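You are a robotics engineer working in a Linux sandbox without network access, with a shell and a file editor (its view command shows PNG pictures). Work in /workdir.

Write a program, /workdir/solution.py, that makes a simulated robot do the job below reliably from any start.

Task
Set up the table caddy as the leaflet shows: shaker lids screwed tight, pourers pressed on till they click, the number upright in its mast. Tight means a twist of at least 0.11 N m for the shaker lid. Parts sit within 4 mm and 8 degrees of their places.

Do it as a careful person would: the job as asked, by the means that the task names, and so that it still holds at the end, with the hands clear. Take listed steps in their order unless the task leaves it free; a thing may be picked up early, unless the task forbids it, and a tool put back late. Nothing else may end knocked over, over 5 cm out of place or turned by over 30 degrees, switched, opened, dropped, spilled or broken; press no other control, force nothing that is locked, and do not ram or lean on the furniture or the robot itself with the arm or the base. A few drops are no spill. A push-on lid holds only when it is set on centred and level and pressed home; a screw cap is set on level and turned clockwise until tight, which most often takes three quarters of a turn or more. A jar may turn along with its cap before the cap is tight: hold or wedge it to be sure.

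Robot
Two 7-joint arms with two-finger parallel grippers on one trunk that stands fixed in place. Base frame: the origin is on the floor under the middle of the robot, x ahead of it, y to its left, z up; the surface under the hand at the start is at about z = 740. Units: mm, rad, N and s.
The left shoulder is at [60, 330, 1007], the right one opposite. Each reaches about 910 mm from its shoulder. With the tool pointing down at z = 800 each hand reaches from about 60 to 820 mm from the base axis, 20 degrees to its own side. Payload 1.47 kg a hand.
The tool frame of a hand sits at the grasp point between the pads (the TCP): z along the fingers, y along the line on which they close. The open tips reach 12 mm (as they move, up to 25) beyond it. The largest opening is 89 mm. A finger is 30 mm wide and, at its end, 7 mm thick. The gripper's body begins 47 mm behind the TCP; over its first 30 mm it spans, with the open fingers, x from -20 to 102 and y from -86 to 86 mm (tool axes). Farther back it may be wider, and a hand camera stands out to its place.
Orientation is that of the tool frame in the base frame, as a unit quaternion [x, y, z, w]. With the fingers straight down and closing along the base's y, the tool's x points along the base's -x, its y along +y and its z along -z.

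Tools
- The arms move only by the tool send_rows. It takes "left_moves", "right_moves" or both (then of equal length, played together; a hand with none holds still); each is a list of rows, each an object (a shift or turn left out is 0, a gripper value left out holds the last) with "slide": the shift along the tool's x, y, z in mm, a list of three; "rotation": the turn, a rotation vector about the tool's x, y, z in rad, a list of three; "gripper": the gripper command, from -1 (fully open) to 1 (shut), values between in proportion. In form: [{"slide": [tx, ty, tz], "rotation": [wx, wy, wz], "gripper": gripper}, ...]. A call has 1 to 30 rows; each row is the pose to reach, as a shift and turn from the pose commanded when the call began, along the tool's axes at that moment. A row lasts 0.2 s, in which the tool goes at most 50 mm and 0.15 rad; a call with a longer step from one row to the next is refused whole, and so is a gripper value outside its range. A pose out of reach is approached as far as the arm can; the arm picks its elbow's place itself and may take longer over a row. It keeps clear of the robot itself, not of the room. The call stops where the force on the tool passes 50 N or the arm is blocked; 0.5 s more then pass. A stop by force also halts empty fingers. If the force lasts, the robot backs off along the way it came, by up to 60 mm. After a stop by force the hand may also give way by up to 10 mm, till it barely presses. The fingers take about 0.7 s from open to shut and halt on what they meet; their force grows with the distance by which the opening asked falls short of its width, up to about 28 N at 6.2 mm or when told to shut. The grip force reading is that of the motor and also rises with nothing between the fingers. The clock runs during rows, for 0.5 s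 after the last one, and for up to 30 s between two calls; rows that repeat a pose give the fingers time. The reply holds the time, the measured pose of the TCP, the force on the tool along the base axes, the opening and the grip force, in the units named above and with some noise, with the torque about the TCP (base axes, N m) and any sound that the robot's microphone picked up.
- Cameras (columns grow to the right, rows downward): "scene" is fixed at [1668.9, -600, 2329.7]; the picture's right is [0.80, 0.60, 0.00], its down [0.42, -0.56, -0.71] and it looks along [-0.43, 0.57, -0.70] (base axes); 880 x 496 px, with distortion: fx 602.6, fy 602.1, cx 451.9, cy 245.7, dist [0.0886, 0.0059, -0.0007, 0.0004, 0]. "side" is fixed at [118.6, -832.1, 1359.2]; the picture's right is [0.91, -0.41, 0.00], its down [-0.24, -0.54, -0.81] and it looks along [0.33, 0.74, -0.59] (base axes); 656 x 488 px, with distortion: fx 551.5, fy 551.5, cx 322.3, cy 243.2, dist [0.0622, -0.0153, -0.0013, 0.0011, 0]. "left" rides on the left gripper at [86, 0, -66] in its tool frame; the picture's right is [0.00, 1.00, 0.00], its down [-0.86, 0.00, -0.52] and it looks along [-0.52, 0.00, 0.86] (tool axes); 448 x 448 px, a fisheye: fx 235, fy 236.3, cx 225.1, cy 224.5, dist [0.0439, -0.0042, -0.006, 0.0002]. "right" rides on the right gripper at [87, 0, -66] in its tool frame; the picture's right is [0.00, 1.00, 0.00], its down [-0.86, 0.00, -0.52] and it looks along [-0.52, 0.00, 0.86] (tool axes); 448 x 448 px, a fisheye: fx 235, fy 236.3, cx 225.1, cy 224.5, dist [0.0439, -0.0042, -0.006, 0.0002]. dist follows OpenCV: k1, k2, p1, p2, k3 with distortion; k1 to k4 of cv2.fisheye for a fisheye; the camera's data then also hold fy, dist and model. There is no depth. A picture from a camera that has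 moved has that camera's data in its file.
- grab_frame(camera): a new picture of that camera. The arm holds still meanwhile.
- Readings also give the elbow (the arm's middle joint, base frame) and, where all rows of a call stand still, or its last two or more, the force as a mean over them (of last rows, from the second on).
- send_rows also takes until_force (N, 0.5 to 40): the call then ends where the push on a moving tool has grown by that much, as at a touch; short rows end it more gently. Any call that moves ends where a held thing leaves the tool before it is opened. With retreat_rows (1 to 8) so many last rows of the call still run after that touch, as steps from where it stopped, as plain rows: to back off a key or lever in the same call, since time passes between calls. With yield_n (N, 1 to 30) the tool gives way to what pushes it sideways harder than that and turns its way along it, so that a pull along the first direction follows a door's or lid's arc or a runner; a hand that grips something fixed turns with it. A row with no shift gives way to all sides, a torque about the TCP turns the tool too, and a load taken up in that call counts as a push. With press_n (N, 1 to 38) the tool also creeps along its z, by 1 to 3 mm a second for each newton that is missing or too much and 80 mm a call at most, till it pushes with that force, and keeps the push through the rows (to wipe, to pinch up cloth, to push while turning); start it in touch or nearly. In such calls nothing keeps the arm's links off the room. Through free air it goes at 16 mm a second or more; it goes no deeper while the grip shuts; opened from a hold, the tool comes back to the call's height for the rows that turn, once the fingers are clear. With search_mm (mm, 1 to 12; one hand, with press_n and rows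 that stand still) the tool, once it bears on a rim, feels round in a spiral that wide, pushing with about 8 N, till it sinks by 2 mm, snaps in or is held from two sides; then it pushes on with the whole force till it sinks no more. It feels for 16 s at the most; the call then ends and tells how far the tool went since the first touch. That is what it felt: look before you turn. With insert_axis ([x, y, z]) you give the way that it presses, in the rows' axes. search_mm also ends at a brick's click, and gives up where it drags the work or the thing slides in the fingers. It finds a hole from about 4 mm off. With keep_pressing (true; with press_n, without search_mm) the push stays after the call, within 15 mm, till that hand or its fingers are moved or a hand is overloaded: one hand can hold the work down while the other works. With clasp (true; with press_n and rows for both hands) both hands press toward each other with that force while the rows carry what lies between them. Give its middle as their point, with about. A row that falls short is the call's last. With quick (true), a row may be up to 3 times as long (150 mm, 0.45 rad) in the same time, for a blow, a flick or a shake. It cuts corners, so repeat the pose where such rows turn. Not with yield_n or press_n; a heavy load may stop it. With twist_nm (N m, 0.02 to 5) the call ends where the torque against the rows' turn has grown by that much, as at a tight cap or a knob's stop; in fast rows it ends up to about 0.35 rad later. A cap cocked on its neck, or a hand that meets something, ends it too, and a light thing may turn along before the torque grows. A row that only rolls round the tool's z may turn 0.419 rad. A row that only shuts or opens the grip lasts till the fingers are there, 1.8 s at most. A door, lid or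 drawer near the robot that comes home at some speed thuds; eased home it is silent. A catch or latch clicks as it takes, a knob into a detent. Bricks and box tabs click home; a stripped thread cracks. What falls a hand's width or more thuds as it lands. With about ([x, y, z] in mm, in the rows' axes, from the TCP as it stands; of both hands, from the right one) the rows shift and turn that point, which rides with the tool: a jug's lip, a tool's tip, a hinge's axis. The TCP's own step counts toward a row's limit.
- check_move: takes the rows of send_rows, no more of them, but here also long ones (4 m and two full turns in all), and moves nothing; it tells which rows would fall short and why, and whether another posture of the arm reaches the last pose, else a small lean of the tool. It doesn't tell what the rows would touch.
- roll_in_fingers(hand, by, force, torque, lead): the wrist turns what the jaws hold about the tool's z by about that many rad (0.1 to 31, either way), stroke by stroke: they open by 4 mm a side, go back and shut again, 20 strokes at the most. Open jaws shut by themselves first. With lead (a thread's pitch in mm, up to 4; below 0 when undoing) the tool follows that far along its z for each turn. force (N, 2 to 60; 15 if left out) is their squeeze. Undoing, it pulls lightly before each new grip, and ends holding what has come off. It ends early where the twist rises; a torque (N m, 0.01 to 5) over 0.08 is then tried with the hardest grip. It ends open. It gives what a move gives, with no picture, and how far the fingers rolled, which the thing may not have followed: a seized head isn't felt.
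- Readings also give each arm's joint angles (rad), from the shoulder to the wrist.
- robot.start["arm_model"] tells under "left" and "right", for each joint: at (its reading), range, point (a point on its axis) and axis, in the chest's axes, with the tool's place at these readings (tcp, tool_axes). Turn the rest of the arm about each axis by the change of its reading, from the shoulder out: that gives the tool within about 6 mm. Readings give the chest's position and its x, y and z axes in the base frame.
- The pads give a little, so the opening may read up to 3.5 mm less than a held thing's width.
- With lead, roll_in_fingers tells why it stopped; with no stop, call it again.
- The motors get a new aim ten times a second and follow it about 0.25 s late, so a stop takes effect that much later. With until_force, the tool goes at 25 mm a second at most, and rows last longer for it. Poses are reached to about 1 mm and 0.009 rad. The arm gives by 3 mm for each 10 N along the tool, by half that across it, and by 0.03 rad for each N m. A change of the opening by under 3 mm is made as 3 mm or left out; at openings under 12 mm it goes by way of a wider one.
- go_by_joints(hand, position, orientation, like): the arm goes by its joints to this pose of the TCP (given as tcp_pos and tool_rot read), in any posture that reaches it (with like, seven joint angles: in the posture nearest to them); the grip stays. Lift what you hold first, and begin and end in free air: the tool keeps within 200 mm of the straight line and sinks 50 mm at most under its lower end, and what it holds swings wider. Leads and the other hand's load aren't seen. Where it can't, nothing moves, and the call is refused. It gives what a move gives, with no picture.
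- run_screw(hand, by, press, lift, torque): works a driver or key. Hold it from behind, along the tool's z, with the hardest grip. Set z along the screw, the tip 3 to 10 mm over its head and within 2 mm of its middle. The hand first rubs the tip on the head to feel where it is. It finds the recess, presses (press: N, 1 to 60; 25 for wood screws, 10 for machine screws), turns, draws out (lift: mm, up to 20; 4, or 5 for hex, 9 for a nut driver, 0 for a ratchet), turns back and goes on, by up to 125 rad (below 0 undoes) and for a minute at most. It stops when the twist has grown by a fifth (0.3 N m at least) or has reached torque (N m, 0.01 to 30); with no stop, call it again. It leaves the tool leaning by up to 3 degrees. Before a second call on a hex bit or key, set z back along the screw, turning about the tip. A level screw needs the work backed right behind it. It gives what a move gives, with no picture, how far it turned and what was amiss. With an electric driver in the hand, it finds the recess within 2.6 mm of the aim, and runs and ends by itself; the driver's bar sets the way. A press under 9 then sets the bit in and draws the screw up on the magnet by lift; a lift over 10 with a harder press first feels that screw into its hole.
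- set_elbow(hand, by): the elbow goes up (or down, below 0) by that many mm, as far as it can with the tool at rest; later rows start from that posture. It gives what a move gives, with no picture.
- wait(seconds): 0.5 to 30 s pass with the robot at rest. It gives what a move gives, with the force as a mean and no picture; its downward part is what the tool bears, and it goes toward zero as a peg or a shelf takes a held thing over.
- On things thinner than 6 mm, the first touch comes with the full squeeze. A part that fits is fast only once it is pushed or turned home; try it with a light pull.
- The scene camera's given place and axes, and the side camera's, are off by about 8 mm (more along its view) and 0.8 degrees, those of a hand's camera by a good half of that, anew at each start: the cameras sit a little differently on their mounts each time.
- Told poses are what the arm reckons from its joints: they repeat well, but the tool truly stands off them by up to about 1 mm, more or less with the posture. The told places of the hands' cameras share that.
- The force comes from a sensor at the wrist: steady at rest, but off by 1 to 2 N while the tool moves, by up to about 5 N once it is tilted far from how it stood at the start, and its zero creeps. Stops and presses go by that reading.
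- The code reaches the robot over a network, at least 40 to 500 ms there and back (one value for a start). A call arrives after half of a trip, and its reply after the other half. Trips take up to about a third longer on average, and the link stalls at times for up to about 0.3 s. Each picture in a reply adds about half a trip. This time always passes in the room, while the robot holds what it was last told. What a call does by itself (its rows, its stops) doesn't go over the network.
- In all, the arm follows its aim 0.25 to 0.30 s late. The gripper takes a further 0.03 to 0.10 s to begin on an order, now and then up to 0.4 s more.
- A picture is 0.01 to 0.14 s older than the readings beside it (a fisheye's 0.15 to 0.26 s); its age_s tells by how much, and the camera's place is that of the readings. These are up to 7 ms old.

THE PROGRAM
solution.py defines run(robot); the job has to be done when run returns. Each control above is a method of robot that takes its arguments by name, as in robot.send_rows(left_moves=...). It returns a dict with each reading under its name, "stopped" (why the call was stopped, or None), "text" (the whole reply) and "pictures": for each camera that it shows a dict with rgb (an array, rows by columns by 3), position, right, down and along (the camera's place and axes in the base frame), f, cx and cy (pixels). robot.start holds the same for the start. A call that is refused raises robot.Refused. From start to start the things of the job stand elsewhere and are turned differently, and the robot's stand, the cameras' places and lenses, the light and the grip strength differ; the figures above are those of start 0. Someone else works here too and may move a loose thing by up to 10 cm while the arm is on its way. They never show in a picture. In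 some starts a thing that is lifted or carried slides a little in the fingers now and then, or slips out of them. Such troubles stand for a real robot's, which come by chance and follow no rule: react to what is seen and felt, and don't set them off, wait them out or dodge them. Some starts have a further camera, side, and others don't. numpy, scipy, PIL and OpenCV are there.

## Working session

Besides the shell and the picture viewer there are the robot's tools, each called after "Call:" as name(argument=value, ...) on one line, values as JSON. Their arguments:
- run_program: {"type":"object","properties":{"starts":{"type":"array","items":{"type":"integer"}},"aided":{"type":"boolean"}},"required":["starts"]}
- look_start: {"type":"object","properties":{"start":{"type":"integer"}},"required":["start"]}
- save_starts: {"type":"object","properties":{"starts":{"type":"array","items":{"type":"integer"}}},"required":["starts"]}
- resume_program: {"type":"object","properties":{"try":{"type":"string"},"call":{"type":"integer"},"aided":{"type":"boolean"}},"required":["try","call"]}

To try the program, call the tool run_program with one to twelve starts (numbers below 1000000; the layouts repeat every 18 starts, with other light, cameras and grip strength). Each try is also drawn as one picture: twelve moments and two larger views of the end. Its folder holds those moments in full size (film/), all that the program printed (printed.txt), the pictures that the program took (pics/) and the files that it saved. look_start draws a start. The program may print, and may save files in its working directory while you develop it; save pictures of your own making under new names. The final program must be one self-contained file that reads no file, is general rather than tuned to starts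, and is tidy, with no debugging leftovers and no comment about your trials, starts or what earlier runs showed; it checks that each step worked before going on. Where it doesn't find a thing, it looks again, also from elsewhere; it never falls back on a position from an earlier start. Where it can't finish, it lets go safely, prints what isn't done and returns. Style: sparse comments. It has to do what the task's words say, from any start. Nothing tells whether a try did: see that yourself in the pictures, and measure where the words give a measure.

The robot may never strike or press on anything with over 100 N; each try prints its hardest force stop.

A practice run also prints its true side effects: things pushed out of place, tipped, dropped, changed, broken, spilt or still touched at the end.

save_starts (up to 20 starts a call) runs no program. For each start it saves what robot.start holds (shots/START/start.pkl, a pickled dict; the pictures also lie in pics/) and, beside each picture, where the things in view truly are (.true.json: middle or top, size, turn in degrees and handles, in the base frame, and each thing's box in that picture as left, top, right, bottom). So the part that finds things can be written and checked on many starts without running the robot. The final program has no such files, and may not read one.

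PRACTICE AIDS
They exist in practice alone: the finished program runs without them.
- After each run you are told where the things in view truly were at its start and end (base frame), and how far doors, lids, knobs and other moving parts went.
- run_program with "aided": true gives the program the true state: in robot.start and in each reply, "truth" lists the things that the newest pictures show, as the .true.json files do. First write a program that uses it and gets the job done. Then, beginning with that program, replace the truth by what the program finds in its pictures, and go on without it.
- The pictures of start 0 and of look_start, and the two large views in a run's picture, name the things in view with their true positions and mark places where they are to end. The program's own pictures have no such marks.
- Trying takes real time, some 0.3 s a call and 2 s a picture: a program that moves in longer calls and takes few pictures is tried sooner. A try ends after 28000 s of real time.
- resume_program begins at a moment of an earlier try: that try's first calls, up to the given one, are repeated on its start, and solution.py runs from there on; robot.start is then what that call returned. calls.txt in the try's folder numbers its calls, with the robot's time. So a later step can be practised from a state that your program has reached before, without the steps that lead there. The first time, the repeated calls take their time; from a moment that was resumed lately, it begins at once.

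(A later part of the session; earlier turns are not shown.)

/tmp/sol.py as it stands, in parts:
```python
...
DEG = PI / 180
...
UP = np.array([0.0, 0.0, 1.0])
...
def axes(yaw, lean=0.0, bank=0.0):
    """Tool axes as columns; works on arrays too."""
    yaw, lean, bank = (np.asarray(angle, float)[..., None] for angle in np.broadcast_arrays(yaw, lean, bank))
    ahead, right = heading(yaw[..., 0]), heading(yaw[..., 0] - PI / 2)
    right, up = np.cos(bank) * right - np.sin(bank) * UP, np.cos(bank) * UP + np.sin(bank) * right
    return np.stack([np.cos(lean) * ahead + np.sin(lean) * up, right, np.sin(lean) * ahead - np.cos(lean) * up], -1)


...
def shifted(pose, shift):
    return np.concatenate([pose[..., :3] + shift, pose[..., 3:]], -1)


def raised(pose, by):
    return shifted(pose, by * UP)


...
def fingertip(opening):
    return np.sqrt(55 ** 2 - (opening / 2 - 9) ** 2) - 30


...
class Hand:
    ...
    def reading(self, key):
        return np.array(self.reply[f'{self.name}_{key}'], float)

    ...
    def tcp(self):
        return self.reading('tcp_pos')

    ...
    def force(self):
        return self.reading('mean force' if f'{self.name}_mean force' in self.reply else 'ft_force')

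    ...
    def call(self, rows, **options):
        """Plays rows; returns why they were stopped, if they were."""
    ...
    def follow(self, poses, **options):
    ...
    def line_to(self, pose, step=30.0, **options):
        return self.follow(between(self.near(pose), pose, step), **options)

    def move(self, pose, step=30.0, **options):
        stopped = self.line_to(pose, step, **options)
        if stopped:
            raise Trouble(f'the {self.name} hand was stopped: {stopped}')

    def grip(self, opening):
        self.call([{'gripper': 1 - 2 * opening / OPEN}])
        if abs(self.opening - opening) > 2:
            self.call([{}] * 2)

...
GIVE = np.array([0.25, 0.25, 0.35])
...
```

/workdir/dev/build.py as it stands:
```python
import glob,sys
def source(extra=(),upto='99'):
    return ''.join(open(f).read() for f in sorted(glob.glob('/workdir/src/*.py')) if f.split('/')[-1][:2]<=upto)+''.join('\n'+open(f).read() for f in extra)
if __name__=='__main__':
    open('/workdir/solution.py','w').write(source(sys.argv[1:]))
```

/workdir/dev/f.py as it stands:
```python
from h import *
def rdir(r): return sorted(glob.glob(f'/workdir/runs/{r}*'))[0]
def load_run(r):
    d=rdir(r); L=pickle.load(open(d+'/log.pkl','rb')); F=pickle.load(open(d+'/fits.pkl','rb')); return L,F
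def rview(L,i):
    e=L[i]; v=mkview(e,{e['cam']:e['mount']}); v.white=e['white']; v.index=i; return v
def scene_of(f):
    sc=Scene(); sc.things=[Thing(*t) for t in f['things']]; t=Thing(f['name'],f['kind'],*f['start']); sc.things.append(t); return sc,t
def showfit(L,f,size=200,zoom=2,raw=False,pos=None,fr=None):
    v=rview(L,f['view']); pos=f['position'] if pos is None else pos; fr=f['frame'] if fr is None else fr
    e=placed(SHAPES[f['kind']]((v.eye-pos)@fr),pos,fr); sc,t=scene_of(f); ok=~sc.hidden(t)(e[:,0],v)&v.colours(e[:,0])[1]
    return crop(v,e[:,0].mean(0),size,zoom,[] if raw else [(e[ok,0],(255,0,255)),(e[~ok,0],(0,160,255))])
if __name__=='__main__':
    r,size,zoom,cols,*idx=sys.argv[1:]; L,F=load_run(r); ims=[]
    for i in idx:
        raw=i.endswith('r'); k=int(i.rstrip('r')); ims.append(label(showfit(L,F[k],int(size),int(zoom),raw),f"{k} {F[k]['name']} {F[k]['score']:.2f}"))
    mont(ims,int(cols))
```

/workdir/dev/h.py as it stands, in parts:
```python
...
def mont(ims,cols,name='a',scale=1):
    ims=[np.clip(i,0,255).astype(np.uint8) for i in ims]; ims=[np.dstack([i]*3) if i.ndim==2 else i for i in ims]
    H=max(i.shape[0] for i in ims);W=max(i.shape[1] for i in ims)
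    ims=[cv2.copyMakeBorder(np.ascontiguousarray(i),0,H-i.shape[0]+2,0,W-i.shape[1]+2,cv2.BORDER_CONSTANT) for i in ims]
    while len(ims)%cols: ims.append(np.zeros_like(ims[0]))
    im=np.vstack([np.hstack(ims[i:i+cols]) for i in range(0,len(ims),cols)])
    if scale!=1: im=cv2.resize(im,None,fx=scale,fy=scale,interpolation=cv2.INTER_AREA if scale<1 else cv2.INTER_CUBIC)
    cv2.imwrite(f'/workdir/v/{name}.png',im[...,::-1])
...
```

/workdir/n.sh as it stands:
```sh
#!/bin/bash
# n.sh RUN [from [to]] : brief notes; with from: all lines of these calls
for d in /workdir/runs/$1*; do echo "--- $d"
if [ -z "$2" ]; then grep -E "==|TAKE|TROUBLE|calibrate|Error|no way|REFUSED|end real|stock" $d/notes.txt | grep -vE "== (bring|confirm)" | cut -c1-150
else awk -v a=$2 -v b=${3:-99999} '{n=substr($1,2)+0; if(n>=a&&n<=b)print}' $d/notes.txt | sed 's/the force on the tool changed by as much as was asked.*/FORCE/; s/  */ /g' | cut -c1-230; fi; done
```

```bash
cd /workdir && ./n.sh 028_start1 512 590 | cut -c1-175
```

```text
--- /workdir/runs/028_start1
[512 838s] TAKE pourer right cost 1.9 yaw 100 lean 48 set 150
[513 839s] > r 1 {'g': -0.13} [ 494.6 -362.7 816.4] 100.0 -8.0 F [-0.3, 0.3, 0.7] Tz -0.03 w 49.9 j67 [0.648, -1.466] 
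[515 840s] > r 3 [ 494. -362.5 828.6] 100.0 -8.0 F [-0.3, 0.5, 0.9] Tz -0.04 w 49.9 j67 [0.672, -1.506] 
[516 843s] > r 10 [ 493.9 -367.7 831.1] 100.2 47.9 F [-0.4, 0.5, 0.5] Tz -0.06 w 49.9 j67 [1.173, -2.309] 
[517 845s] > r 5 {'until_force': 12} [ 493.5 -367. 819.1] 100.2 47.9 F [-0.1, 0.8, 0.8] Tz -0.03 w 49.9 j67 [1.147, -2.314] 
[518 845s] look 64
[518 845s] fit 99 pourer v 64 (12, 12, 0, 0, 0, 12) score 0.69 seen 1.00 d [-0.4 -0.2 0. ] err [ 0.2 -0. 0. ] tilt 90.0/90
[519 846s] > r 3 [ 493.3 -367.1 806.7] 100.2 47.9 F [-0.4, 0.7, 0.9] Tz -0.06 w 49.9 j67 [1.122, -2.321] 
[520 849s] > r 10 {'until_force': 8} [ 492.9 -367.5 769.1] 100.4 48.0 F [0.0, 0.5, 0.8] Tz -0.02 w 49.9 j67 [1.054, -2.342] 
[521 849s] look 65
[521 849s] fit 100 pourer v 65 (5, 5, 0, 0, 0, 12) score 0.76 seen 0.93 d [-0.2 0. 0. ] err [0.4 0.1 0. ] tilt 90.0/90
[522 850s] > r 1 {'g': 1} [ 492.9 -367.5 769.1] 100.4 48.0 F [0.1, 0.3, 0.7] Tz -0.01 w 29.6 j67 [1.054, -2.342] 
[523 851s] > r 5 [ 492.4 -367.7 796.7] 100.4 48.0 F [0.0, 0.4, 1.0] Tz -0.04 w 29.6 j67 [1.107, -2.328] 
[523 851s] == bring right 
[525 853s] > r 3 [ 492.1 -367.4 801.4] 100.4 48.0 F [-0.2, 0.3, 0.8] Tz -0.06 w 29.6 j67 [1.115, -2.327] 
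[526 857s] > r 18 [654.1 38.9 916.7] 149.8 -42.2 F [-0.4, 0.8, 0.8] Tz -0.1 w 29.6 j67 [1.173, -1.34] 
[527 859s] > r 9 {'until_force': 12} [653.8 38.3 885.4] 149.8 -42.2 F [-0.2, 0.7, 0.7] Tz -0.09 w 29.6 j67 [1.134, -1.293] 
[528 859s] look 66
[528 859s] fit 101 pourer v 66 (6, 0, 10, 0, 0, 0) score 0.68 seen 0.45 d [-2.4 0. 0.1] err [ 2.1 -2. 0.3] tilt 0.2/1
[528 859s] fit 102 pourer v 66 (1.5, 2, 1.5, 0, 0.0, 0) score 0.79 seen 0.47 d [-2.4 1. 0.2] err [ 1.5 -2.8 0.4] tilt 0.2/1
[528 859s] fit 103 pourer v 66 (6, 0, 10, 0, 8, 0) score 0.68 seen 0.46 d [-0.8 -0. -0.4] err [ 2.3 -2.1 -0.3] tilt 4.9/1
[528 859s] fit 104 pourer v 66 (1.5, 2, 1.5, 0, 2.0, 0) score 0.82 seen 0.50 d [-2.7 0.9 -0.2] err [ 3.8 -4. -0.2] tilt 6.2/1
[528 859s] fit 105 caddy v 66 (12, 12, 0, 0, 0, 4) score 0.71 seen 0.24 d [-0.5 -0.1 0. ] err [-0.1 -0.7 0. ] tilt 0.0/0
[528 859s] fit 106 oil v 66 (5, 5, 0, 0, 0, 0) score 0.64 seen 0.94 d [0.8 0.1 0. ] err [ 0.8 -0.7 0.5] tilt 0.0/0
[528 859s] fit 107 oil v 66 (1.5, 1.5, 2, 0, 0, 0) score 0.64 seen 0.94 d [-0.4 0.2 0.3] err [ 0.5 -0.5 0.8] tilt 0.0/0
[529 861s] > r 3 [652.2 40.1 885.2] 149.8 -42.2 F [-0.4, 0.7, 0.6] Tz -0.07 w 29.6 j67 [1.138, -1.292] 
[530 866s] > r 22 {'until_force': 4} [652.3 40.3 856.9] 149.9 -42.4 F [0.5, -0.1, 3.4] Tz -0.07 w 29.6 j67 [1.107, -1.246] 
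[531 867s] > r 4 {'until_force': 4} [653.4 40.6 856.6] 149.9 -42.6 F [-0.1, -0.9, 6.3] Tz -0.1 w 29.6 j67 [1.107, -1.244] 
[531 867s] == press_home right 
[532 868s] > r 3 [653.5 40.3 856.6] 149.9 -42.7 F [-0.2, -0.2, 4.2] Tz -0.09 w 29.6 j67 [1.107, -1.241] 
[533 869s] > r 3 [653.7 40.2 856.5] 149.8 -42.8 F [-0.5, -0.7, 7.7] Tz -0.11 w 29.6 j67 [1.103, -1.237] 
[534 871s] > r 3 [653.9 40. 856.5] 149.8 -42.9 F [-1.1, -1.3, 10.0] Tz -0.12 w 29.6 j67 [1.103, -1.236] 
[535 872s] > r 3 [654.2 39.9 856.4] 149.8 -43.0 F [-1.8, -2.0, 12.6] Tz -0.1 w 29.6 j67 [1.103, -1.236] 
[536 873s] > r 3 [654.3 39.7 856.3] 149.7 -43.1 F [-1.9, -1.6, 16.0] Tz -0.13 w 29.6 j67 [1.101, -1.23] 
[537 874s] > r 3 [654.1 39.8 856.2] 149.8 -43.2 F [-2.3, -1.3, 19.3] Tz -0.13 w 29.6 j67 [1.098, -1.225] 
[538 875s] > r 3 [654.2 39.9 856.2] 149.6 -43.3 F [-2.6, -1.7, 21.8] Tz -0.14 w 29.6 j67 [1.1, -1.223] 
[539 877s] > r 3 [654.1 39.8 856.2] 149.7 -43.4 F [-2.7, -0.9, 23.8] Tz -0.13 w 29.6 j67 [1.096, -1.22] 
[540 878s] > r 3 [654. 39.7 856.1] 149.7 -43.5 F [-2.1, -0.5, 26.9] Tz -0.14 w 29.6 j67 [1.093, -1.215] 
[541 879s] > r 3 [654.1 39.8 856. ] 149.7 -43.6 F [-2.9, -0.9, 29.5] Tz -0.14 w 29.6 j67 [1.094, -1.215] 
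[542 880s] > r 3 [654. 39.8 856. ] 149.6 -43.9 F [-2.3, -1.2, 32.8] Tz -0.15 w 29.6 j67 [1.093, -1.21] 
[543 881s] > r 3 [654.2 39.8 856. ] 149.6 -43.9 F [-3.3, -1.3, 35.4] Tz -0.2 w 29.6 j67 [1.094, -1.21] 
[544 882s] > r 3 [654. 40. 855.8] 149.6 -44.0 F [-2.9, -1.6, 38.6] Tz -0.18 w 29.6 j67 [1.093, -1.204] 
[545 884s] > r 3 [653.9 39.8 855.8] 149.7 -44.0 F [-2.8, -0.8, 40.8] Tz -0.19 w 29.6 j67 [1.091, -1.203] 
[546 885s] > r 3 [653.7 39.7 855.8] 149.5 -44.2 F [-1.3, -0.6, 42.2] Tz -0.13 w 29.6 j67 [1.105, -1.192] 
[547 886s] > r 5 [653.3 39.7 876.1] 149.6 -44.2 F [-0.2, 0.7, 0.7] Tz -0.11 w 29.6 j67 [1.147, -1.246] 
[547 886s] == bring right 
[549 888s] > r 4 [652.9 40.1 912.2] 149.6 -44.2 F [-0.6, 0.8, 0.5] Tz -0.08 w 29.6 j67 [1.185, -1.302] 
[550 889s] > r 3 [653. 40.2 912.4] 149.8 -42.1 F [-0.1, 0.7, 0.7] Tz -0.1 w 29.6 j67 [1.18, -1.335] 
[551 891s] > r 8 {'until_force': 12} [653. 40.6 884.7] 149.8 -42.1 F [-0.2, 0.6, 0.9] Tz -0.08 w 29.6 j67 [1.147, -1.295] 
[552 891s] look 67
[552 891s] fit 108 pourer v 67 (6, 0, 10, 0, 0, 0) score 0.79 seen 0.47 d [ 0.6 -0. -0. ] err [ 1.3 -2.2 -0.4] tilt 0.1/1
[552 891s] fit 109 pourer v 67 (1.5, 2, 1.5, 0, 0.0, 0) score 0.80 seen 0.47 d [ 0.5 0.1 -0. ] err [ 1.3 -2.3 -0.4] tilt 0.1/1
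[552 891s] fit 110 pourer v 67 (6, 0, 10, 0, 8, 0) score 0.78 seen 0.45 d [ 2.4 0. -0.5] err [ 0.4 -1.7 -0.8] tilt 2.1/1
[552 891s] fit 111 pourer v 67 (1.5, 2, 1.5, 0, 2.0, 0) score 0.79 seen 0.45 d [ 1. 0.1 -0.1] err [ 1. -2.2 -0.5] tilt 0.5/1
[552 891s] fit 112 caddy v 67 (12, 12, 0, 0, 0, 4) score 0.70 seen 0.25 d [-0.3 0.5 0. ] err [-0.4 -0.2 0. ] tilt 0.0/0
[552 891s] fit 113 oil v 67 (5, 5, 0, 0, 0, 0) score 0.62 seen 1.00 d [0.7 0.7 0. ] err [0.3 0.5 0.5] tilt 0.0/0
[552 891s] fit 114 oil v 67 (1.5, 1.5, 2, 0, 0, 0) score 0.63 seen 1.00 d [-0.3 0.2 0.3] err [-0. 0.7 0.8] tilt 0.0/0
[553 893s] > r 3 [653. 42. 884.7] 149.8 -42.1 F [-0.1, 0.6, 1.0] Tz -0.09 w 29.6 j67 [1.148, -1.295] 
[554 896s] > r 22 {'until_force': 4} [653.5 42.5 868. ] 149.8 -42.2 F [-0.8, 0.7, 1.5] Tz -0.06 w 29.6 j67 [1.131, -1.272] FORCE
[555 898s] > r 5 [652.9 41.8 888.1] 149.8 -42.1 F [-0.4, 0.7, 0.8] Tz -0.08 w 29.6 j67 [1.15, -1.3] 
[555 898s] == bring right 
[557 899s] > r 3 [652.8 41.2 912.2] 149.8 -42.1 F [-0.2, 0.7, 0.5] Tz -0.07 w 29.6 j67 [1.175, -1.337] 
[558 900s] > r 3 [653.5 40.3 912.1] 150.1 -41.9 F [-0.2, 0.3, 0.6] Tz -0.06 w 29.6 j67 [1.168, -1.342] 
[559 903s] > r 8 {'until_force': 12} [653.4 40.9 884.8] 150.1 -41.9 F [-0.4, 0.5, 0.5] Tz -0.06 w 29.6 j67 [1.136, -1.302] 
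[560 903s] look 68
[560 903s] fit 115 pourer v 68 (6, 0, 10, 0, 0, 0) score 0.76 seen 0.48 d [0.1 0. 0.2] err [ 0.7 -1.9 -0.2] tilt 0.2/1
[560 903s] fit 116 pourer v 68 (1.5, 2, 1.5, 0, 0.0, 0) score 0.76 seen 0.48 d [0.3 0.1 0.2] err [ 0.5 -1.9 -0.2] tilt 0.2/1
[560 903s] fit 117 pourer v 68 (6, 0, 10, 0, 8, 0) score 0.77 seen 0.49 d [-0.4 -0. 0.3] err [ 0.9 -2.1 -0. ] tilt 0.6/1
[560 903s] fit 118 pourer v 68 (1.5, 2, 1.5, 0, 2.0, 0) score 0.77 seen 0.49 d [-1.1 0.1 0.5] err [ 1.2 -2.3 0.2] tilt 1.6/1
[560 903s] fit 119 caddy v 68 (12, 12, 0, 0, 0, 4) score 0.73 seen 0.23 d [ 0.2 -0.2 0. ] err [-0.2 -0.4 0. ] tilt 0.0/0
[560 903s] fit 120 oil v 68 (5, 5, 0, 0, 0, 0) score 0.62 seen 1.00 d [-0.1 -0. 0. ] err [0.4 0.2 0.5] tilt 0.0/0
[560 903s] fit 121 oil v 68 (1.5, 1.5, 2, 0, 0, 0) score 0.62 seen 1.00 d [-0.3 0.2 0.3] err [0.1 0.4 0.8] tilt 0.0/0
[561 904s] > r 3 [653.3 40.9 884.9] 150.1 -41.9 F [-0.3, 0.5, 0.4] Tz -0.06 w 29.6 j67 [1.136, -1.302] 
[562 909s] > r 22 {'until_force': 4} [653.7 40.5 856.5] 150.1 -42.1 F [0.7, 0.4, 3.2] Tz -0.11 w 29.6 j67 [1.101, -1.257] 
[563 910s] > r 4 {'until_force': 4} [654.5 40.9 856.5] 150.0 -42.3 F [-0.7, -0.7, 6.5] Tz -0.15 w 29.6 j67 [1.103, -1.255] 
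[563 910s] == press_home right 
[564 912s] > r 3 [654.4 40.4 856.5] 150.1 -42.2 F [-0.1, -0.3, 5.1] Tz -0.12 w 29.6 j67 [1.1, -1.255] 
[565 913s] > r 3 [654.7 40.1 856.3] 150.0 -42.2 F [-0.4, -0.3, 7.2] Tz -0.12 w 29.6 j67 [1.098, -1.251] 
[566 914s] > r 3 [654.9 40.2 856.3] 150.0 -42.4 F [-1.2, -0.7, 9.7] Tz -0.17 w 29.6 j67 [1.098, -1.25] 
[567 915s] > r 3 [655.1 40.3 856.2] 149.9 -42.4 F [-3.5, -2.1, 13.6] Tz -0.17 w 29.6 j67 [1.1, -1.25] 
[568 916s] > r 3 [655.2 40. 856.2] 150.0 -42.5 F [-2.5, -1.6, 15.7] Tz -0.2 w 29.6 j67 [1.096, -1.246] 
[569 918s] > r 3 [654.8 40.1 856.1] 150.0 -42.7 F [-2.8, -1.5, 19.0] Tz -0.14 w 29.6 j67 [1.093, -1.239] 
[570 919s] > r 3 [654.6 40. 856. ] 150.1 -42.9 F [-1.6, -0.9, 21.0] Tz -0.09 w 29.6 j67 [1.089, -1.234] 
[571 920s] > r 3 [654.6 40.1 855.9] 149.9 -43.1 F [-2.7, -1.3, 24.7] Tz -0.17 w 29.6 j67 [1.093, -1.229] 
[572 921s] > r 3 [654.4 40. 855.9] 149.9 -43.3 F [-2.1, -1.2, 26.9] Tz -0.12 w 29.6 j67 [1.089, -1.225] 
[573 922s] > r 3 [654.5 40. 855.8] 149.8 -43.3 F [-2.9, -1.4, 29.2] Tz -0.15 w 29.6 j67 [1.091, -1.223] 
[574 923s] > r 3 [654.3 40. 855.8] 149.8 -43.5 F [-2.4, -1.2, 32.4] Tz -0.16 w 29.6 j67 [1.089, -1.218] 
[575 924s] > r 3 [653.9 39.8 855.7] 149.8 -43.5 F [-1.9, -0.6, 34.3] Tz -0.16 w 29.6 j67 [1.086, -1.215] 
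[576 926s] > r 3 [654. 39.8 855.7] 149.8 -43.6 F [-3.0, -1.5, 38.2] Tz -0.17 w 29.6 j67 [1.087, -1.213] 
[577 927s] > r 3 [653.8 39.7 855.6] 149.8 -43.7 F [-2.6, -1.2, 40.0] Tz -0.17 w 29.6 j67 [1.086, -1.21] 
[578 928s] > r 3 [653.7 39.6 855.6] 149.8 -43.8 F [-1.6, -0.5, 42.2] Tz -0.16 w 29.6 j67 [1.084, -1.206] 
[579 930s] > r 5 [653.5 39.2 875.9] 149.9 -43.5 F [-0.2, 0.7, 0.8] Tz -0.1 w 29.6 j67 [1.119, -1.262] 
[579 930s] TROUBLE Trouble the pourer does not click
[579 930s] == recover
[579 930s] == put_down right 
[579 930s] == bring right 
[581 931s] > r 4 [652.8 38.5 912.4] 149.9 -43.4 F [-0.3, 0.5, 0.6] Tz -0.06 w 29.6 j67 [1.157, -1.318] 
[582 934s] > r 10 [618.8 203.8 827.9] 170.2 -42.1 F [-0.1, 0.7, 0.7] Tz -0.11 w 29.6 j67 [1.056, -1.478] 
[583 937s] > r 14 {'until_force': 12} [618.4 203.5 768.4] 170.2 -42.1 F [-0.1, 0.8, 0.9] Tz -0.12 w 29.6 j67 [0.998, -1.421] 
[584 937s] look 69
[584 937s] fit 122 pourer v 69 (6, 0, 10, 0, 0, 0) score 0.76 seen 0.41 d [ 5.7 0. -0.6] err [-4. -0.3 -0.1] tilt 0.1/1
[584 937s] fit 123 pourer v 69 (1.5, 2, 1.5, 0, 0.0, 0) score 0.72 seen 0.41 d [ 6. -1.6 -0.6] err [-4. 1.3 -0.1] tilt 0.1/1
[584 937s] fit 124 pourer v 69 (6, 0, 10, 0, 8, 0) score 0.72 seen 0.52 d [-9.6 -0. -2.1] err [11.7 -3. -1.6] tilt 1.3/1
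[584 937s] fit 125 pourer v 69 (1.5, 2, 1.5, 0, 2.0, 0) score 0.75 seen 0.52 d [-9.1 -0.9 -2.2] err [11.4 -2. -1.7] tilt 1.8/1
[585 938s] > r 3 [625.8 201.2 768.7] 169.8 -41.7 F [-0.2, 0.7, 1.0] Tz -0.12 w 29.6 j67 [0.998, -1.44] 
[586 940s] > r 12 {'until_force': 3} [625.6 201.4 768.7] 169.8 -41.7 F [-0.6, 0.7, 1.6] Tz -0.12 w 29.6 j67 [0.998, -1.442] FORCE
[587 941s] > r 3 [626.4 200.7 768.7] 169.8 -41.3 F [-0.3, 0.9, 0.9] Tz -0.13 w 29.6 j67 [1.005, -1.457] 
[588 942s] > r 1 {'g': 0.01} [626.4 200.7 768.7] 169.8 -41.3 F [-0.4, 0.9, 1.0] Tz -0.13 w 43.5 j67 [1.005, -1.457] 
[589 944s] > r 6 [626.8 200.5 818.6] 169.8 -41.3 F [-0.4, 0.5, 0.6] Tz -0.09 w 43.5 j67 [1.047, -1.504] 
[590 944s] look 70
[590 944s] fit 126 pourer v 70 (12, 12, 0, 0, 0, 12) score 0.41 seen 1.00 d [ 7.9 -8.4 0. ] err [0.1 0.8 0. ] tilt 0.0/0
[590 944s] TROUBLE Lost the pourer is not where it was
[590 944s] == recover
```

```bash
cd /workdir && ./n.sh 028_start3 410 423 | cut -c1-150 | grep -v " fit .* \(caddy\|oil\)"; ./n.sh 028_start3 456 486 | grep -vE "\(6, 0, 10|look|caddy|\(5, 5" | cut -c1-150
```

```text
--- /workdir/runs/028_start3
[410 782s] > r 3 [ 446. -104.8 913.1] 130.1 -41.9 F [-0.5, 0.1, -0.3] Tz 0.03 w 30.0 j67 [1.148, -0.944] 
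[411 783s] > r 3 [ 448.8 -106.7 913.1] 130.0 -41.9 F [-0.1, 0.3, 0.1] Tz -0.02 w 30.0 j67 [1.143, -0.949] 
[412 786s] > r 8 {'until_force': 12} [ 447.9 -106.7 885.2] 130.1 -41.9 F [-0.2, 0.6, 0.1] Tz -0.01 w 30.0 j67 [1.1, -0.888] 
[413 786s] look 49
[413 786s] fit 101 pourer v 49 (6, 0, 10, 0, 0, 0) score 0.72 seen 0.40 d [-0.1 -0. -0.2] err [ 2.2 -1.1 0.9] tilt 0.1/0
[413 786s] fit 102 pourer v 49 (1.5, 2, 1.5, 0, 0.0, 0) score 0.72 seen 0.40 d [-0.1 0. -0.2] err [ 2.2 -1.2 0.9] tilt 0.1/0
[413 786s] fit 103 pourer v 49 (6, 0, 10, 0, 8, 0) score 0.71 seen 0.43 d [-2.5 -0. 0.4] err [ 3.1 -2.1 1.4] tilt 2.8/0
[413 786s] fit 104 pourer v 49 (1.5, 2, 1.5, 0, 2.0, 0) score 0.73 seen 0.42 d [-1.8 -0. 0.2] err [ 2.9 -1.9 1.3] tilt 1.9/0
[414 788s] > r 3 [ 447.1 -103.8 886.4] 130.1 -41.9 F [-0.2, 0.4, 0.6] Tz 0.0 w 30.0 j67 [1.107, -0.888] 
[415 793s] > r 22 {'until_force': 4} [ 448. -104.4 858.2] 130.0 -42.1 F [0.5, 0.2, 1.2] Tz -0.01 w 30.0 j67 [1.065, -0.82] FORCE
[415 793s] == press_home right 
[416 794s] > r 3 [ 448.9 -104. 858. ] 130.0 -42.3 F [0.7, -0.2, 3.6] Tz -0.03 w 30.0 j67 [1.07, -0.824] 
[417 796s] > r 3 [ 449.5 -104. 857.8] 129.9 -42.5 F [-0.9, -1.4, 9.8] Tz -0.04 w 30.0 j67 [1.072, -0.819] 
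[418 797s] > r 3 [ 449.7 -104. 857.7] 129.9 -42.5 F [-0.4, -1.4, 13.2] Tz -0.06 w 30.0 j67 [1.072, -0.813] 
[419 798s] > r 3 [ 449.9 -103.8 857.5] 129.8 -42.7 F [-1.1, -2.2, 17.2] Tz -0.07 w 30.0 j67 [1.073, -0.808] 
[420 800s] > r 3 [ 450. -104. 856.6] 129.9 -42.4 F [-2.4, -2.1, 22.2] Tz -0.01 w 30.0 j67 [1.07, -0.812] {'heard': 'snap'}
[420 800s] == confirm right 
[421 801s] > r 3 [ 449.8 -104.1 856.8] 130.1 -42.2 F [0.9, 0.5, 0.9] Tz -0.04 w 30.0 j67 [1.068, -0.822] 
[422 802s] > r 1 {'g': 0.01} [ 449.5 -103.9 856.6] 130.1 -42.2 F [0.1, 0.8, 0.3] Tz -0.06 w 43.6 j67 [1.068, -0.822] 
[423 805s] > r 6 [ 449.4 -103.5 906.5] 130.1 -42.2 F [-0.2, 0.2, -0.1] Tz 0.0 w 43.9 j67 [1.143, -0.929] 
--- /workdir/runs/028_start3
[456 865s] fit 117 pourer v 55 (12, 12, 0, 0, 0, 12) score 0.63 seen 1.00 d [ 0.6 -3. 0. ] err [-0.8 -2. 0. ] tilt 90.0/90
[457 867s] > r 3 [ 353.9 -262.3 807. ] 98.7 47.9 F [-0.4, 0.1, 0.7] Tz -0.04 w 49.6 j67 [0.859, -2.416] 
[458 870s] > r 10 {'until_force': 8} [ 353.8 -262.8 769.6] 98.6 47.9 F [0.2, 0.0, 0.1] Tz 0.02 w 49.6 j67 [0.719, -2.416] 
[460 872s] > r 1 {'g': 1} [ 353.8 -262.9 769.6] 98.6 47.9 F [0.0, 0.0, 0.1] Tz 0.0 w 29.5 j67 [0.719, -2.414] 
[461 874s] > r 5 [ 353.2 -263.1 797.7] 98.7 47.9 F [-0.3, 0.3, 0.0] Tz -0.04 w 29.5 j67 [0.831, -2.428] 
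[461 874s] == bring right 
[463 876s] > r 3 [ 352.2 -263.4 821.4] 98.7 47.8 F [-0.2, 0.1, 0.0] Tz -0.02 w 29.5 j67 [0.937, -2.44] 
[464 880s] > r 15 [449.3 32.4 915.3] 130.2 -42.3 F [0.2, 0.0, 0.2] Tz -0.01 w 29.5 j67 [1.278, -1.005] 
[465 882s] > r 8 {'until_force': 12} [449.2 32. 885.9] 130.2 -42.3 F [0.1, 0.2, 0.0] Tz -0.03 w 29.5 j67 [1.222, -0.97] 
[466 882s] fit 120 pourer v 57 (1.5, 2, 1.5, 0, 0.0, 0) score 0.64 seen 0.45 d [-4.1 1. 0.2] err [ 0.5 -3.9 1.1] tilt 0.2/1
[466 882s] fit 122 pourer v 57 (1.5, 2, 1.5, 0, 2.0, 0) score 0.69 seen 0.46 d [-4.4 1. -0.1] err [ 1.8 -5.4 0.8] tilt 4.5/1
[466 882s] fit 125 vinegar v 57 (1.5, 1.5, 2, 0, 0, 0) score 0.57 seen 1.00 d [-1.4 1.6 1.5] err [-0.3 -0.9 2. ] tilt 0.0/0
[467 884s] > r 3 [449.2 35.5 887. ] 130.2 -42.3 F [0.2, 0.0, -0.1] Tz -0.02 w 29.5 j67 [1.229, -0.972] 
[468 888s] > r 22 {'until_force': 4} [449. 36. 870.3] 130.2 -42.3 F [0.3, 0.4, 0.5] Tz -0.05 w 29.5 j67 [1.201, -0.951] FORCE
[469 890s] > r 5 [448.8 35.6 890. ] 130.2 -42.3 F [-0.2, 0.1, 0.0] Tz 0.0 w 29.5 j67 [1.237, -0.972] 
[469 890s] == bring right 
[471 891s] > r 3 [448.3 35. 909.7] 130.2 -42.3 F [0.0, 0.2, 0.0] Tz -0.01 w 29.5 j67 [1.276, -0.995] 
[472 893s] > r 3 [450.3 34. 909.7] 130.2 -42.3 F [0.2, 0.2, 0.5] Tz -0.03 w 29.5 j67 [1.272, -0.997] 
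[473 895s] > r 7 {'until_force': 12} [450.1 33.8 886. ] 130.2 -42.2 F [0.0, 0.1, 0.1] Tz 0.0 w 29.5 j67 [1.234, -0.977] 
[474 895s] fit 127 pourer v 58 (1.5, 2, 1.5, 0, 0.0, 0) score 0.66 seen 0.43 d [ 0.7 -1.3 -0.1] err [ 2. -2.8 1. ] tilt 0.3/1
[474 895s] fit 129 pourer v 58 (1.5, 2, 1.5, 0, 2.0, 0) score 0.70 seen 0.48 d [-2.8 -0.1 -0. ] err [ 4.9 -8.1 1. ] tilt 6.5/1
[474 895s] fit 132 vinegar v 58 (1.5, 1.5, 2, 0, 0, 0) score 0.60 seen 1.00 d [-1.1 1.2 1.2] err [-0.2 -0.5 1.7] tilt 0.0/0
[475 897s] > r 3 [448.8 34.1 887. ] 130.2 -42.2 F [-0.1, 0.0, -0.2] Tz 0.0 w 29.5 j67 [1.237, -0.976] 
[476 901s] > r 22 {'until_force': 4} [448.8 34.3 870.5] 130.2 -42.2 F [-0.2, 0.5, 0.7] Tz -0.01 w 29.5 j67 [1.208, -0.955] FORCE
[477 902s] > r 5 [448.6 33.8 890.3] 130.1 -42.3 F [0.1, 0.3, 0.1] Tz -0.03 w 29.5 j67 [1.237, -0.967] 
[477 902s] == bring right 
[479 904s] > r 3 [448.5 33.8 914.2] 130.1 -42.3 F [-0.1, 0.2, 0.0] Tz -0.01 w 29.5 j67 [1.285, -0.995] 
[480 906s] > r 3 [450. 33.5 913.7] 129.7 -42.3 F [0.0, 0.1, 0.2] Tz 0.0 w 29.5 j67 [1.29, -0.995] 
[481 908s] > r 8 {'until_force': 12} [450. 33.6 885.6] 129.7 -42.3 F [-0.2, 0.2, 0.2] Tz 0.01 w 29.5 j67 [1.237, -0.958] 
[482 908s] fit 134 pourer v 59 (1.5, 2, 1.5, 0, 0.0, 0) score 0.73 seen 0.43 d [ 0.3 0.4 -0.2] err [ 1.2 -3.1 1.5] tilt 0.2/0
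[482 908s] fit 136 pourer v 59 (1.5, 2, 1.5, 0, 2.0, 0) score 0.74 seen 0.43 d [ 1.4 0.3 -0.6] err [ 1.3 -3.1 1. ] tilt 3.0/0
[482 908s] fit 139 vinegar v 59 (1.5, 1.5, 2, 0, 0, 0) score 0.59 seen 1.00 d [-1.2 1.4 1.3] err [-0.1 -0.6 1.8] tilt 0.0/0
[483 910s] > r 3 [449. 35.1 887.5] 129.7 -42.3 F [-0.2, 0.3, -0.2] Tz -0.02 w 29.5 j67 [1.243, -0.96] 
[484 914s] > r 22 {'until_force': 4} [448.8 34.5 870.3] 129.7 -42.3 F [-0.1, 0.1, 0.5] Tz 0.0 w 29.5 j67 [1.213, -0.937] FORCE
[485 916s] > r 5 [448.1 35. 890.5] 129.7 -42.3 F [0.0, 0.2, -0.1] Tz -0.03 w 29.5 j67 [1.251, -0.96] 
[485 916s] TROUBLE Trouble the pourer does not click
[485 916s] == recover
[485 916s] == put_down right 
[485 916s] == bring right 
```

```bash
cd /workdir/dev && mkdir -p ../v && cat > /tmp/t.py <<'EOF'
from f import *
ims=[]
for r,k in (('028_start1',102),('028_start3',134),('028_start1',123)):
    L,F=load_run(r); f=F[k]
    ims+= [showfit(L,f,130,3,True),showfit(L,f,130,3)]
mont([ims[i] for i in (0,2,4,1,3,5)],3)
EOF
PYTHONPATH=.:$PYTHONPATH python3 /tmp/t.py
```

```text
(no output)
```

View /workdir/v/a.png

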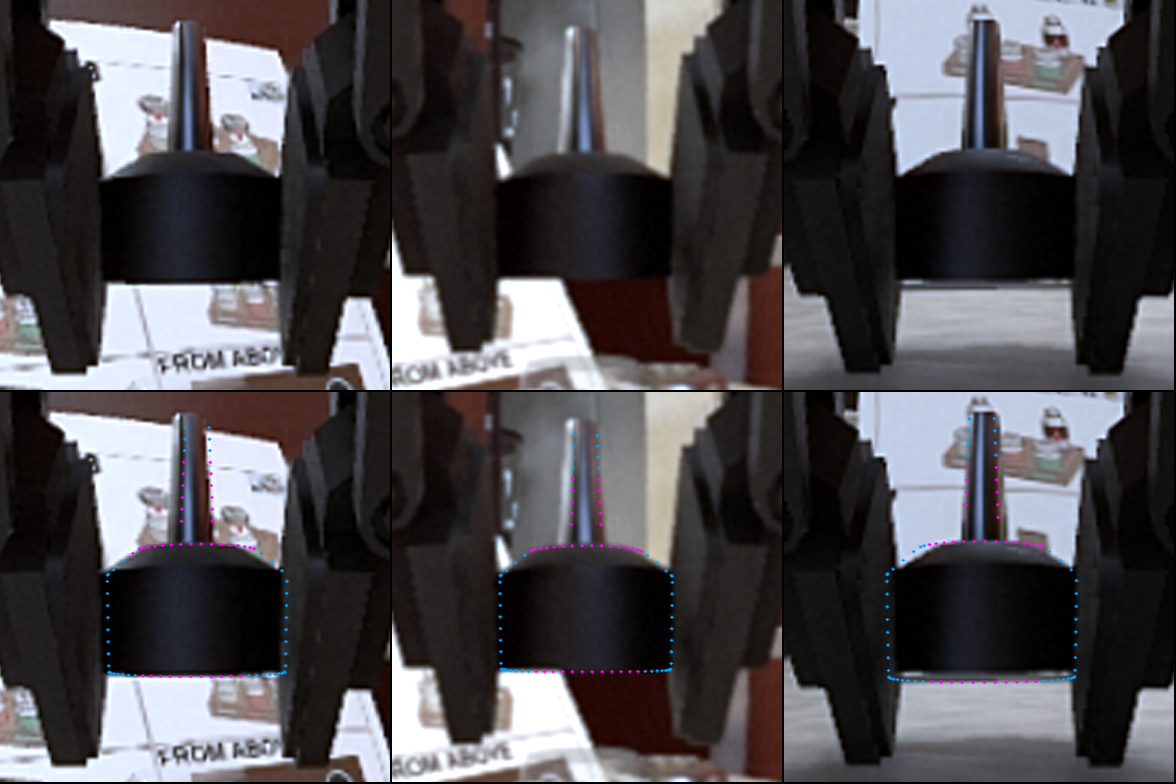

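```bash
cd /workdir && cat > dev/x2.py <<'EOF'
np.set_printoptions(precision=1,suppress=True,linewidth=200)
def run(robot):
    h=Hand(robot,'right')
    def tr(tag):
        r=robot.grab_frame(camera='right'); cv2.imwrite(tag+'.png',r['pictures']['right']['rgb'][...,::-1])
        print(tag,h.tcp,h.opening,h.force,[(t['name'],t['centre'],t['tilt'],t['yaw']) for t in r['truth'] if 'oil' in t['name']])
    tr('a')
    for k in range(4):
        h.move(raised(h.pose,7),12); tr('b%d'%k)
    h.call([{}]*10); tr('c')
    h.move(raised(h.pose,40),12); tr('d')
    h.call([{}]*10); tr('e')
EOF
python3 dev/build.py dev/x2.py
```

```text
(no output)
```

Call:
resume_program(try="028_start0", call=348, aided=true)

```text
start 0: the program ran to its end; ended at 729 s after 15 calls; force stops 0; side effects: tc oil is still touched; picture: runs/029_start0/film.png
truly, at the start (base frame, mm): table caddy middle [349.0, -108.0, 756.0], turned 173.0 degrees; cheese shaker middle [357.0, 268.0, 777.0], turned 34.0 degrees; chili shaker middle [524.0, 119.0, 777.0], turned 66.0 degrees; herb shaker middle [332.0, 129.0, 777.0], turned -65.0 degrees; oil cruet middle [370.0, 25.0, 793.0], turned 67.0 degrees; vinegar cruet middle [510.0, -9.0, 793.0], turned -47.0 degrees; number mast middle [503.0, -245.0, 815.0], turned -96.0 degrees; table number card middle [494.0, -330.0, 776.0], turned -96.0 degrees; shaker lid middle [322.0, -335.0, 749.0], turned -35.0 degrees; shaker lid middle [577.0, -235.0, 749.0], turned 84.0 degrees; shaker lid middle [410.0, -291.0, 749.0], turned -101.0 degrees; pourer middle [300.0, -265.0, 755.0], turned 7.0 degrees; pourer middle [383.0, -478.0, 755.0], turned 168.0 degrees; caddy leaflet middle [692.0, 30.0, 873.0], turned -88.0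 degrees; number holder middle [499.0, -290.0, 751.0], turned -96.0 degrees
truly, at the end (base frame, mm): table caddy middle [349.0, -109.0, 756.0], turned 173.0 degrees; cheese shaker middle [420.0, -82.0, 785.0], turned 21.0 degrees; chili shaker middle [353.0, -75.0, 785.0], turned 45.0 degrees; herb shaker middle [285.0, -65.0, 785.0], turned -109.0 degrees; oil cruet middle [368.0, 23.0, 846.0], turned 68.0 degrees; vinegar cruet middle [510.0, -9.0, 793.0], turned -47.0 degrees; number mast middle [503.0, -245.0, 815.0], turned -96.0 degrees; table number card middle [494.0, -330.0, 776.0], turned -96.0 degrees; shaker lid middle [353.0, -75.0, 819.0], turned -166.0 degrees; shaker lid middle [420.0, -82.0, 819.0], turned -86.0 degrees; shaker lid middle [285.0, -65.0, 819.0], turned 107.0 degrees; pourer middle [300.0, -265.0, 755.0], turned 7.0 degrees; pourer middle [383.0, -478.0, 755.0], turned 168.0 degrees; portion collar middle [340.0, 480.0, 746.0], turned -90.0 degrees; caddy leaflet middle [692.0, 30.0, 873.0], turned -88.0 degrees; portion collar middle [340.0, 545.0, 746.0], turned -90.0 degrees
a [369.7  24.4 813.7] 39.6 [-0.2  0.1 -0. ] [('oil cruet', [370.0, 25.0, 793.0], 0, 67.0)]
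b0 [369.6  23.5 820.1] 39.6 [-0.3 -0.  -1.9] [('oil cruet', [369.0, 24.0, 800.0], 0, 67.0)]
b1 [369.8  23.2 827.4] 38.9 [-0.6  0.  -0.1] [('oil cruet', [370.0, 23.0, 794.0], 0, 68.0)]
b2 [369.7  22.9 834. ] 38.9 [-0.3 -0.  -1.7] [('oil cruet', [369.0, 23.0, 800.0], 0, 68.0)]
b3 [369.4  22.9 841.1] 38.9 [-0.1  0.1 -2. ] [('oil cruet', [369.0, 23.0, 807.0], 0, 68.0)]
c [369.4  22.9 841. ] 38.9 [-0.1  0.1 -2.2] [('oil cruet', [369.0, 23.0, 807.0], 0, 68.0)]
d [368.9  22.9 880.6] 38.9 [-0.2  0.1 -2. ] [('oil cruet', [368.0, 23.0, 846.0], 0, 68.0)]
e [368.8  22.9 880.4] 38.9 [-0.1  0.1 -2.2] [('oil cruet', [368.0, 23.0, 846.0], 0, 68.0)]
```

```bash
cd /workdir && cat > dev/x2.py <<'EOF'
np.set_printoptions(precision=1,suppress=True,linewidth=200)
def run(robot):
    h=Hand(robot,'right'); home=h.pose
    def tr(tag):
        r=robot.grab_frame(camera='right')
        t=[t for t in r['truth'] if 'oil' in t['name']][0]
        print(tag,'z %.0f'%h.tcp[2],h.opening,h.reading('grip_force'),h.force[2],np.array(t['centre'])-h.tcp,t['tilt'],t['yaw'],h.reply.get('heard') or '',h.reply['stopped'] or '')
        return t
    tr('a')
    for k in range(5):
        h.move(raised(h.pose,28),12); tr('up')
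        for d in([0,0,50],[40,0,0],[-40,0,0]):
            h.move(shifted(h.pose,d),12); tr(' on')
        h.line_to(raised(home,-2),5,until_force=3); h.grip(60); h.move(home,10); t=tr('down'); home[:2]=t['centre'][:2]; h.move(home); h.call([{'gripper':1}])
    h.grip(60); h.move(raised(home,70))
EOF
python3 dev/build.py dev/x2.py
```

```text
(no output)
```

Call:
resume_program(try="028_start0", call=348, aided=true)

```text
start 0: the program ran to its end; ended at 824 s after 73 calls; force stops 0; side effects: none; picture: runs/030_start0/film.png
truly, at the start (base frame, mm): table caddy middle [349.0, -108.0, 756.0], turned 173.0 degrees; cheese shaker middle [357.0, 268.0, 777.0], turned 34.0 degrees; chili shaker middle [524.0, 119.0, 777.0], turned 66.0 degrees; herb shaker middle [332.0, 129.0, 777.0], turned -65.0 degrees; oil cruet middle [370.0, 25.0, 793.0], turned 67.0 degrees; vinegar cruet middle [510.0, -9.0, 793.0], turned -47.0 degrees; number mast middle [503.0, -245.0, 815.0], turned -96.0 degrees; table number card middle [494.0, -330.0, 776.0], turned -96.0 degrees; shaker lid middle [322.0, -335.0, 749.0], turned -35.0 degrees; shaker lid middle [577.0, -235.0, 749.0], turned 84.0 degrees; shaker lid middle [410.0, -291.0, 749.0], turned -101.0 degrees; pourer middle [300.0, -265.0, 755.0], turned 7.0 degrees; pourer middle [383.0, -478.0, 755.0], turned 168.0 degrees; caddy leaflet middle [692.0, 30.0, 873.0], turned -88.0 degrees; number holder middle [499.0, -290.0, 751.0], turned -96.0 degrees
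truly, at the end (base frame, mm): table caddy middle [349.0, -109.0, 756.0], turned 173.0 degrees; cheese shaker middle [420.0, -82.0, 785.0], turned 21.0 degrees; chili shaker middle [353.0, -75.0, 785.0], turned 45.0 degrees; herb shaker middle [285.0, -65.0, 785.0], turned -109.0 degrees; oil cruet middle [371.0, 24.0, 793.0], turned 68.0 degrees; vinegar cruet middle [510.0, -9.0, 793.0], turned -47.0 degrees; number mast middle [503.0, -245.0, 815.0], turned -96.0 degrees; table number card middle [494.0, -330.0, 776.0], turned -96.0 degrees; shaker lid middle [353.0, -75.0, 819.0], turned -166.0 degrees; shaker lid middle [420.0, -82.0, 819.0], turned -86.0 degrees; shaker lid middle [285.0, -65.0, 819.0], turned 107.0 degrees; pourer middle [300.0, -265.0, 755.0], turned 7.0 degrees; pourer middle [383.0, -478.0, 755.0], turned 168.0 degrees; portion collar middle [340.0, 480.0, 746.0], turned -90.0 degrees; caddy leaflet middle [692.0, 30.0, 873.0], turned -88.0 degrees; portion collar middle [340.0, 545.0, 746.0], turned -90.0 degrees
a z 814 39.6 28.0 -0.04 [  0.3   0.6 -20.7] 0 67.0  
up z 841 39.6 27.3 -1.88 [  0.    0.5 -20.1] 0 67.0  
 on z 891 39.6 27.8 -1.74 [ -0.7   0.5 -20.1] 0 67.0  
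 on z 890 39.6 27.5 -1.94 [  0.1   0.3 -20.5] 0 67.0  
 on z 890 39.6 27.9 -1.79 [  0.1   0.3 -20.2] 0 67.0  
down z 814 60.0 0.1 -0.08 [  0.4   1.  -20.8] 0 67.0  
up z 842 39.6 27.9 -1.79 [ -0.2   0.  -20.5] 0 67.0  
 on z 892 39.6 27.6 -1.75 [ -0.6   0.3 -20.6] 0 67.0  
 on z 891 39.6 27.8 -1.97 [  0.    0.2 -20.3] 0 67.0  
 on z 891 39.6 28.1 -1.85 [  0.1   0.4 -20.3] 0 67.0  
down z 814 60.0 0.0 -0.12 [ -0.2  -0.3 -20.8] 0 67.0  
up z 842 39.6 27.3 -1.73 [ -0.4  -0.4 -20.7] 0 67.0  
 on z 891 39.6 27.7 -1.85 [ -0.2  -0.7 -20.3] 0 67.0  
 on z 891 39.6 27.0 -1.87 [ -0.4  -0.7 -20.1] 0 67.0  
 on z 891 39.6 27.9 -1.91 [ -0.4  -0.6 -19.8] 0 67.0  
down z 814 60.0 0.0 -0.05 [ -0.3  -0.4 -20.7] 0 67.0  
up z 841 39.6 27.7 -1.69 [  0.3  -0.4 -20.3] 0 67.0  
 on z 891 39.6 27.8 -1.8 [ -0.1  -0.5 -20.4] 0 67.0  
 on z 891 39.6 27.6 -1.68 [ -0.1  -0.8 -19.8] 0 67.0  
 on z 890 39.6 27.4 -1.83 [ -0.2  -0.9 -20. ] 0 67.0  
down z 814 60.0 0.0 -0.15 [ -0.2  -0.8 -20.8] 0 67.0  
up z 842 39.6 27.8 -1.6 [ -0.8  -0.1 -20.6] 0 67.0  
 on z 891 39.6 27.7 -1.68 [ -1.1  -0.8 -20.4] 0 67.0  
 on z 891 39.6 27.8 -1.67 [ -0.8  -0.6 -20.8] 0 68.0  
 on z 890 39.6 27.9 -1.73 [  0.   -0.5 -20.4] 0 67.0  
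down z 813 60.0 0.0 0.17 [  0.9  -1.2 -20.1] 0 68.0
```

```bash
cd /workdir && cat > dev/x2.py <<'EOF'
np.set_printoptions(precision=1,suppress=True,linewidth=200)
def run(robot):
    h=Hand(robot,'right'); home=h.pose
    def tr(tag):
        r=robot.grab_frame(camera='right'); cv2.imwrite(tag+'.png',r['pictures']['right']['rgb'][...,::-1])
        print(tag,h.tcp,h.opening,[(t['name'][:3],t['centre'],t['tilt']) for t in r['truth'] if ('oil' in t['name'] or 'pourer' in t['name']) and t['centre'][2]>790])
    tr('a'); h.grip(44); tr('b')
    h.move(raised(home,45),10); h.grip(12); tr('c')
    top=np.array([667,33,842+19.5]); lean=-42*DEG; yaw=home[3]
    pose=np.r_[top-axes(yaw,lean)@[15,0,fingertip(12)],yaw,lean]
    h.move(raised(pose,8),5); tr('d'); rest=h.force
    print(h.line_to(raised(pose,-4),1.5,until_force=4),h.tcp-pose[:3])
    pose=h.pose
    for _ in range(16):
        load=h.force-rest; print(h.tcp,load,h.reply.get('heard'))
        if h.clicks or load[2]>40: break
        pose=shifted(pose,np.clip(GIVE*(load-46*UP),-2.5,2.5)); h.follow([pose])
    h.move(raised(h.pose,40),10); tr('e')
EOF
python3 dev/build.py dev/x2.py
```

```text
(no output)
```

Call:
resume_program(try="028_start1", call=531, aided=true)

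```text
start 1: the program ran to its end; ended at 890 s after 22 calls; force stops 0; side effects: none; picture: runs/031_start1/film.png
truly, at the start (base frame, mm): table caddy middle [629.0, -37.0, 756.0], turned -91.0 degrees; cheese shaker middle [749.0, -54.0, 777.0], turned 104.0 degrees; chili shaker middle [596.0, 263.0, 777.0], turned 101.0 degrees; herb shaker middle [720.0, 145.0, 777.0], turned 130.0 degrees; oil cruet middle [488.0, -92.0, 793.0], turned 13.0 degrees; vinegar cruet middle [559.0, 170.0, 793.0], turned -119.0 degrees; number mast middle [722.0, -267.0, 815.0], turned -110.0 degrees; table number card middle [693.0, -346.0, 776.0], turned -110.0 degrees; shaker lid middle [441.0, 86.0, 749.0], turned -144.0 degrees; shaker lid middle [574.0, -315.0, 749.0], turned 63.0 degrees; shaker lid middle [483.0, -210.0, 749.0], turned -44.0 degrees; pourer middle [466.0, -442.0, 755.0], turned -171.0 degrees; pourer middle [572.0, -199.0, 755.0], turned -145.0 degrees; number holder middle [707.0, -309.0, 751.0], turned -110.0 degrees
truly, at the end (base frame, mm): table caddy middle [629.0, -36.0, 756.0], turned -90.0 degrees; cheese shaker middle [593.0, 32.0, 785.0], turned -36.0 degrees; chili shaker middle [592.0, -36.0, 785.0], turned -12.0 degrees; herb shaker middle [594.0, -105.0, 785.0], turned 78.0 degrees; oil cruet middle [667.0, 33.0, 801.0], turned 14.0 degrees; vinegar cruet middle [665.0, -104.0, 801.0], turned -149.0 degrees; number mast middle [722.0, -267.0, 815.0], turned -110.0 degrees; table number card middle [693.0, -346.0, 776.0], turned -110.0 degrees; shaker lid middle [593.0, 32.0, 819.0], turned -75.0 degrees; shaker lid middle [592.0, -36.0, 819.0], turned 150.0 degrees; shaker lid middle [594.0, -105.0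, 819.0], turned 173.0 degrees; pourer middle [667.0, 33.0, 863.0], turned 150.0 degrees; pourer middle [572.0, -199.0, 755.0], turned -145.0 degrees; caddy leaflet middle [898.0, 19.0, 873.0], turned -90.0 degrees; portion collar middle [540.0, 480.0, 746.0], turned -90.0 degrees; number holder middle [707.0, -309.0, 751.0], turned -110.0 degrees
a [653.4  40.6 856.5] 29.6 [('oil', [666.0, 33.0, 802.0], 1), ('pou', [665.0, 34.0, 865.0], 1)]
b [653.   40.7 856.4] 43.5 [('oil', [666.0, 32.0, 801.0], 0), ('pou', [666.0, 32.0, 864.0], 0)]
c [652.6  40.2 897.4] 11.6 [('oil', [666.0, 32.0, 801.0], 0), ('pou', [666.0, 32.0, 864.0], 0)]
d [661.5  35.9 894.1] 11.6 [('oil', [666.0, 32.0, 801.0], 0), ('pou', [666.0, 32.0, 864.0], 0)]
stopped in row 3 (right hand): the force on the tool changed by as much as was asked; the commanded pose now lies on the row's line, as far along as the tool got [-0.7  0.1  1.8]
[661.5  35.9 891.9] [0.1 0.5 1. ] None
[661.4  35.8 891.6] [-0.2  0.   3.8] None
[661.6  36.1 891.6] [-0.6 -0.9  6.2] None
[661.9  36.3 891.5] [-1.2 -0.9  9.4] None
[661.7  36.2 891.4] [-1.  -0.7 11.7] None
[661.7  36.3 891.4] [-1.3 -0.9 14. ] None
[661.2  36.3 891.1] [-1.4 -1.  17.3] None
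[661.2  36.3 891. ] [-1.7 -1.3 19.7] None
[660.9  36.1 890.6] [-1.8 -1.7 22.8] None
[660.8  36.2 890.6] [-2.4 -1.8 25.3] None
[660.9  36.4 890.5] [-2.7 -2.3 27.8] None
[661.   36.  890.2] [-1.8 -2.  30.3] snap
e [659.8  35.6 929.8] 11.6 [('oil', [667.0, 33.0, 801.0], 0), ('pou', [667.0, 33.0, 863.0], 0)]
```

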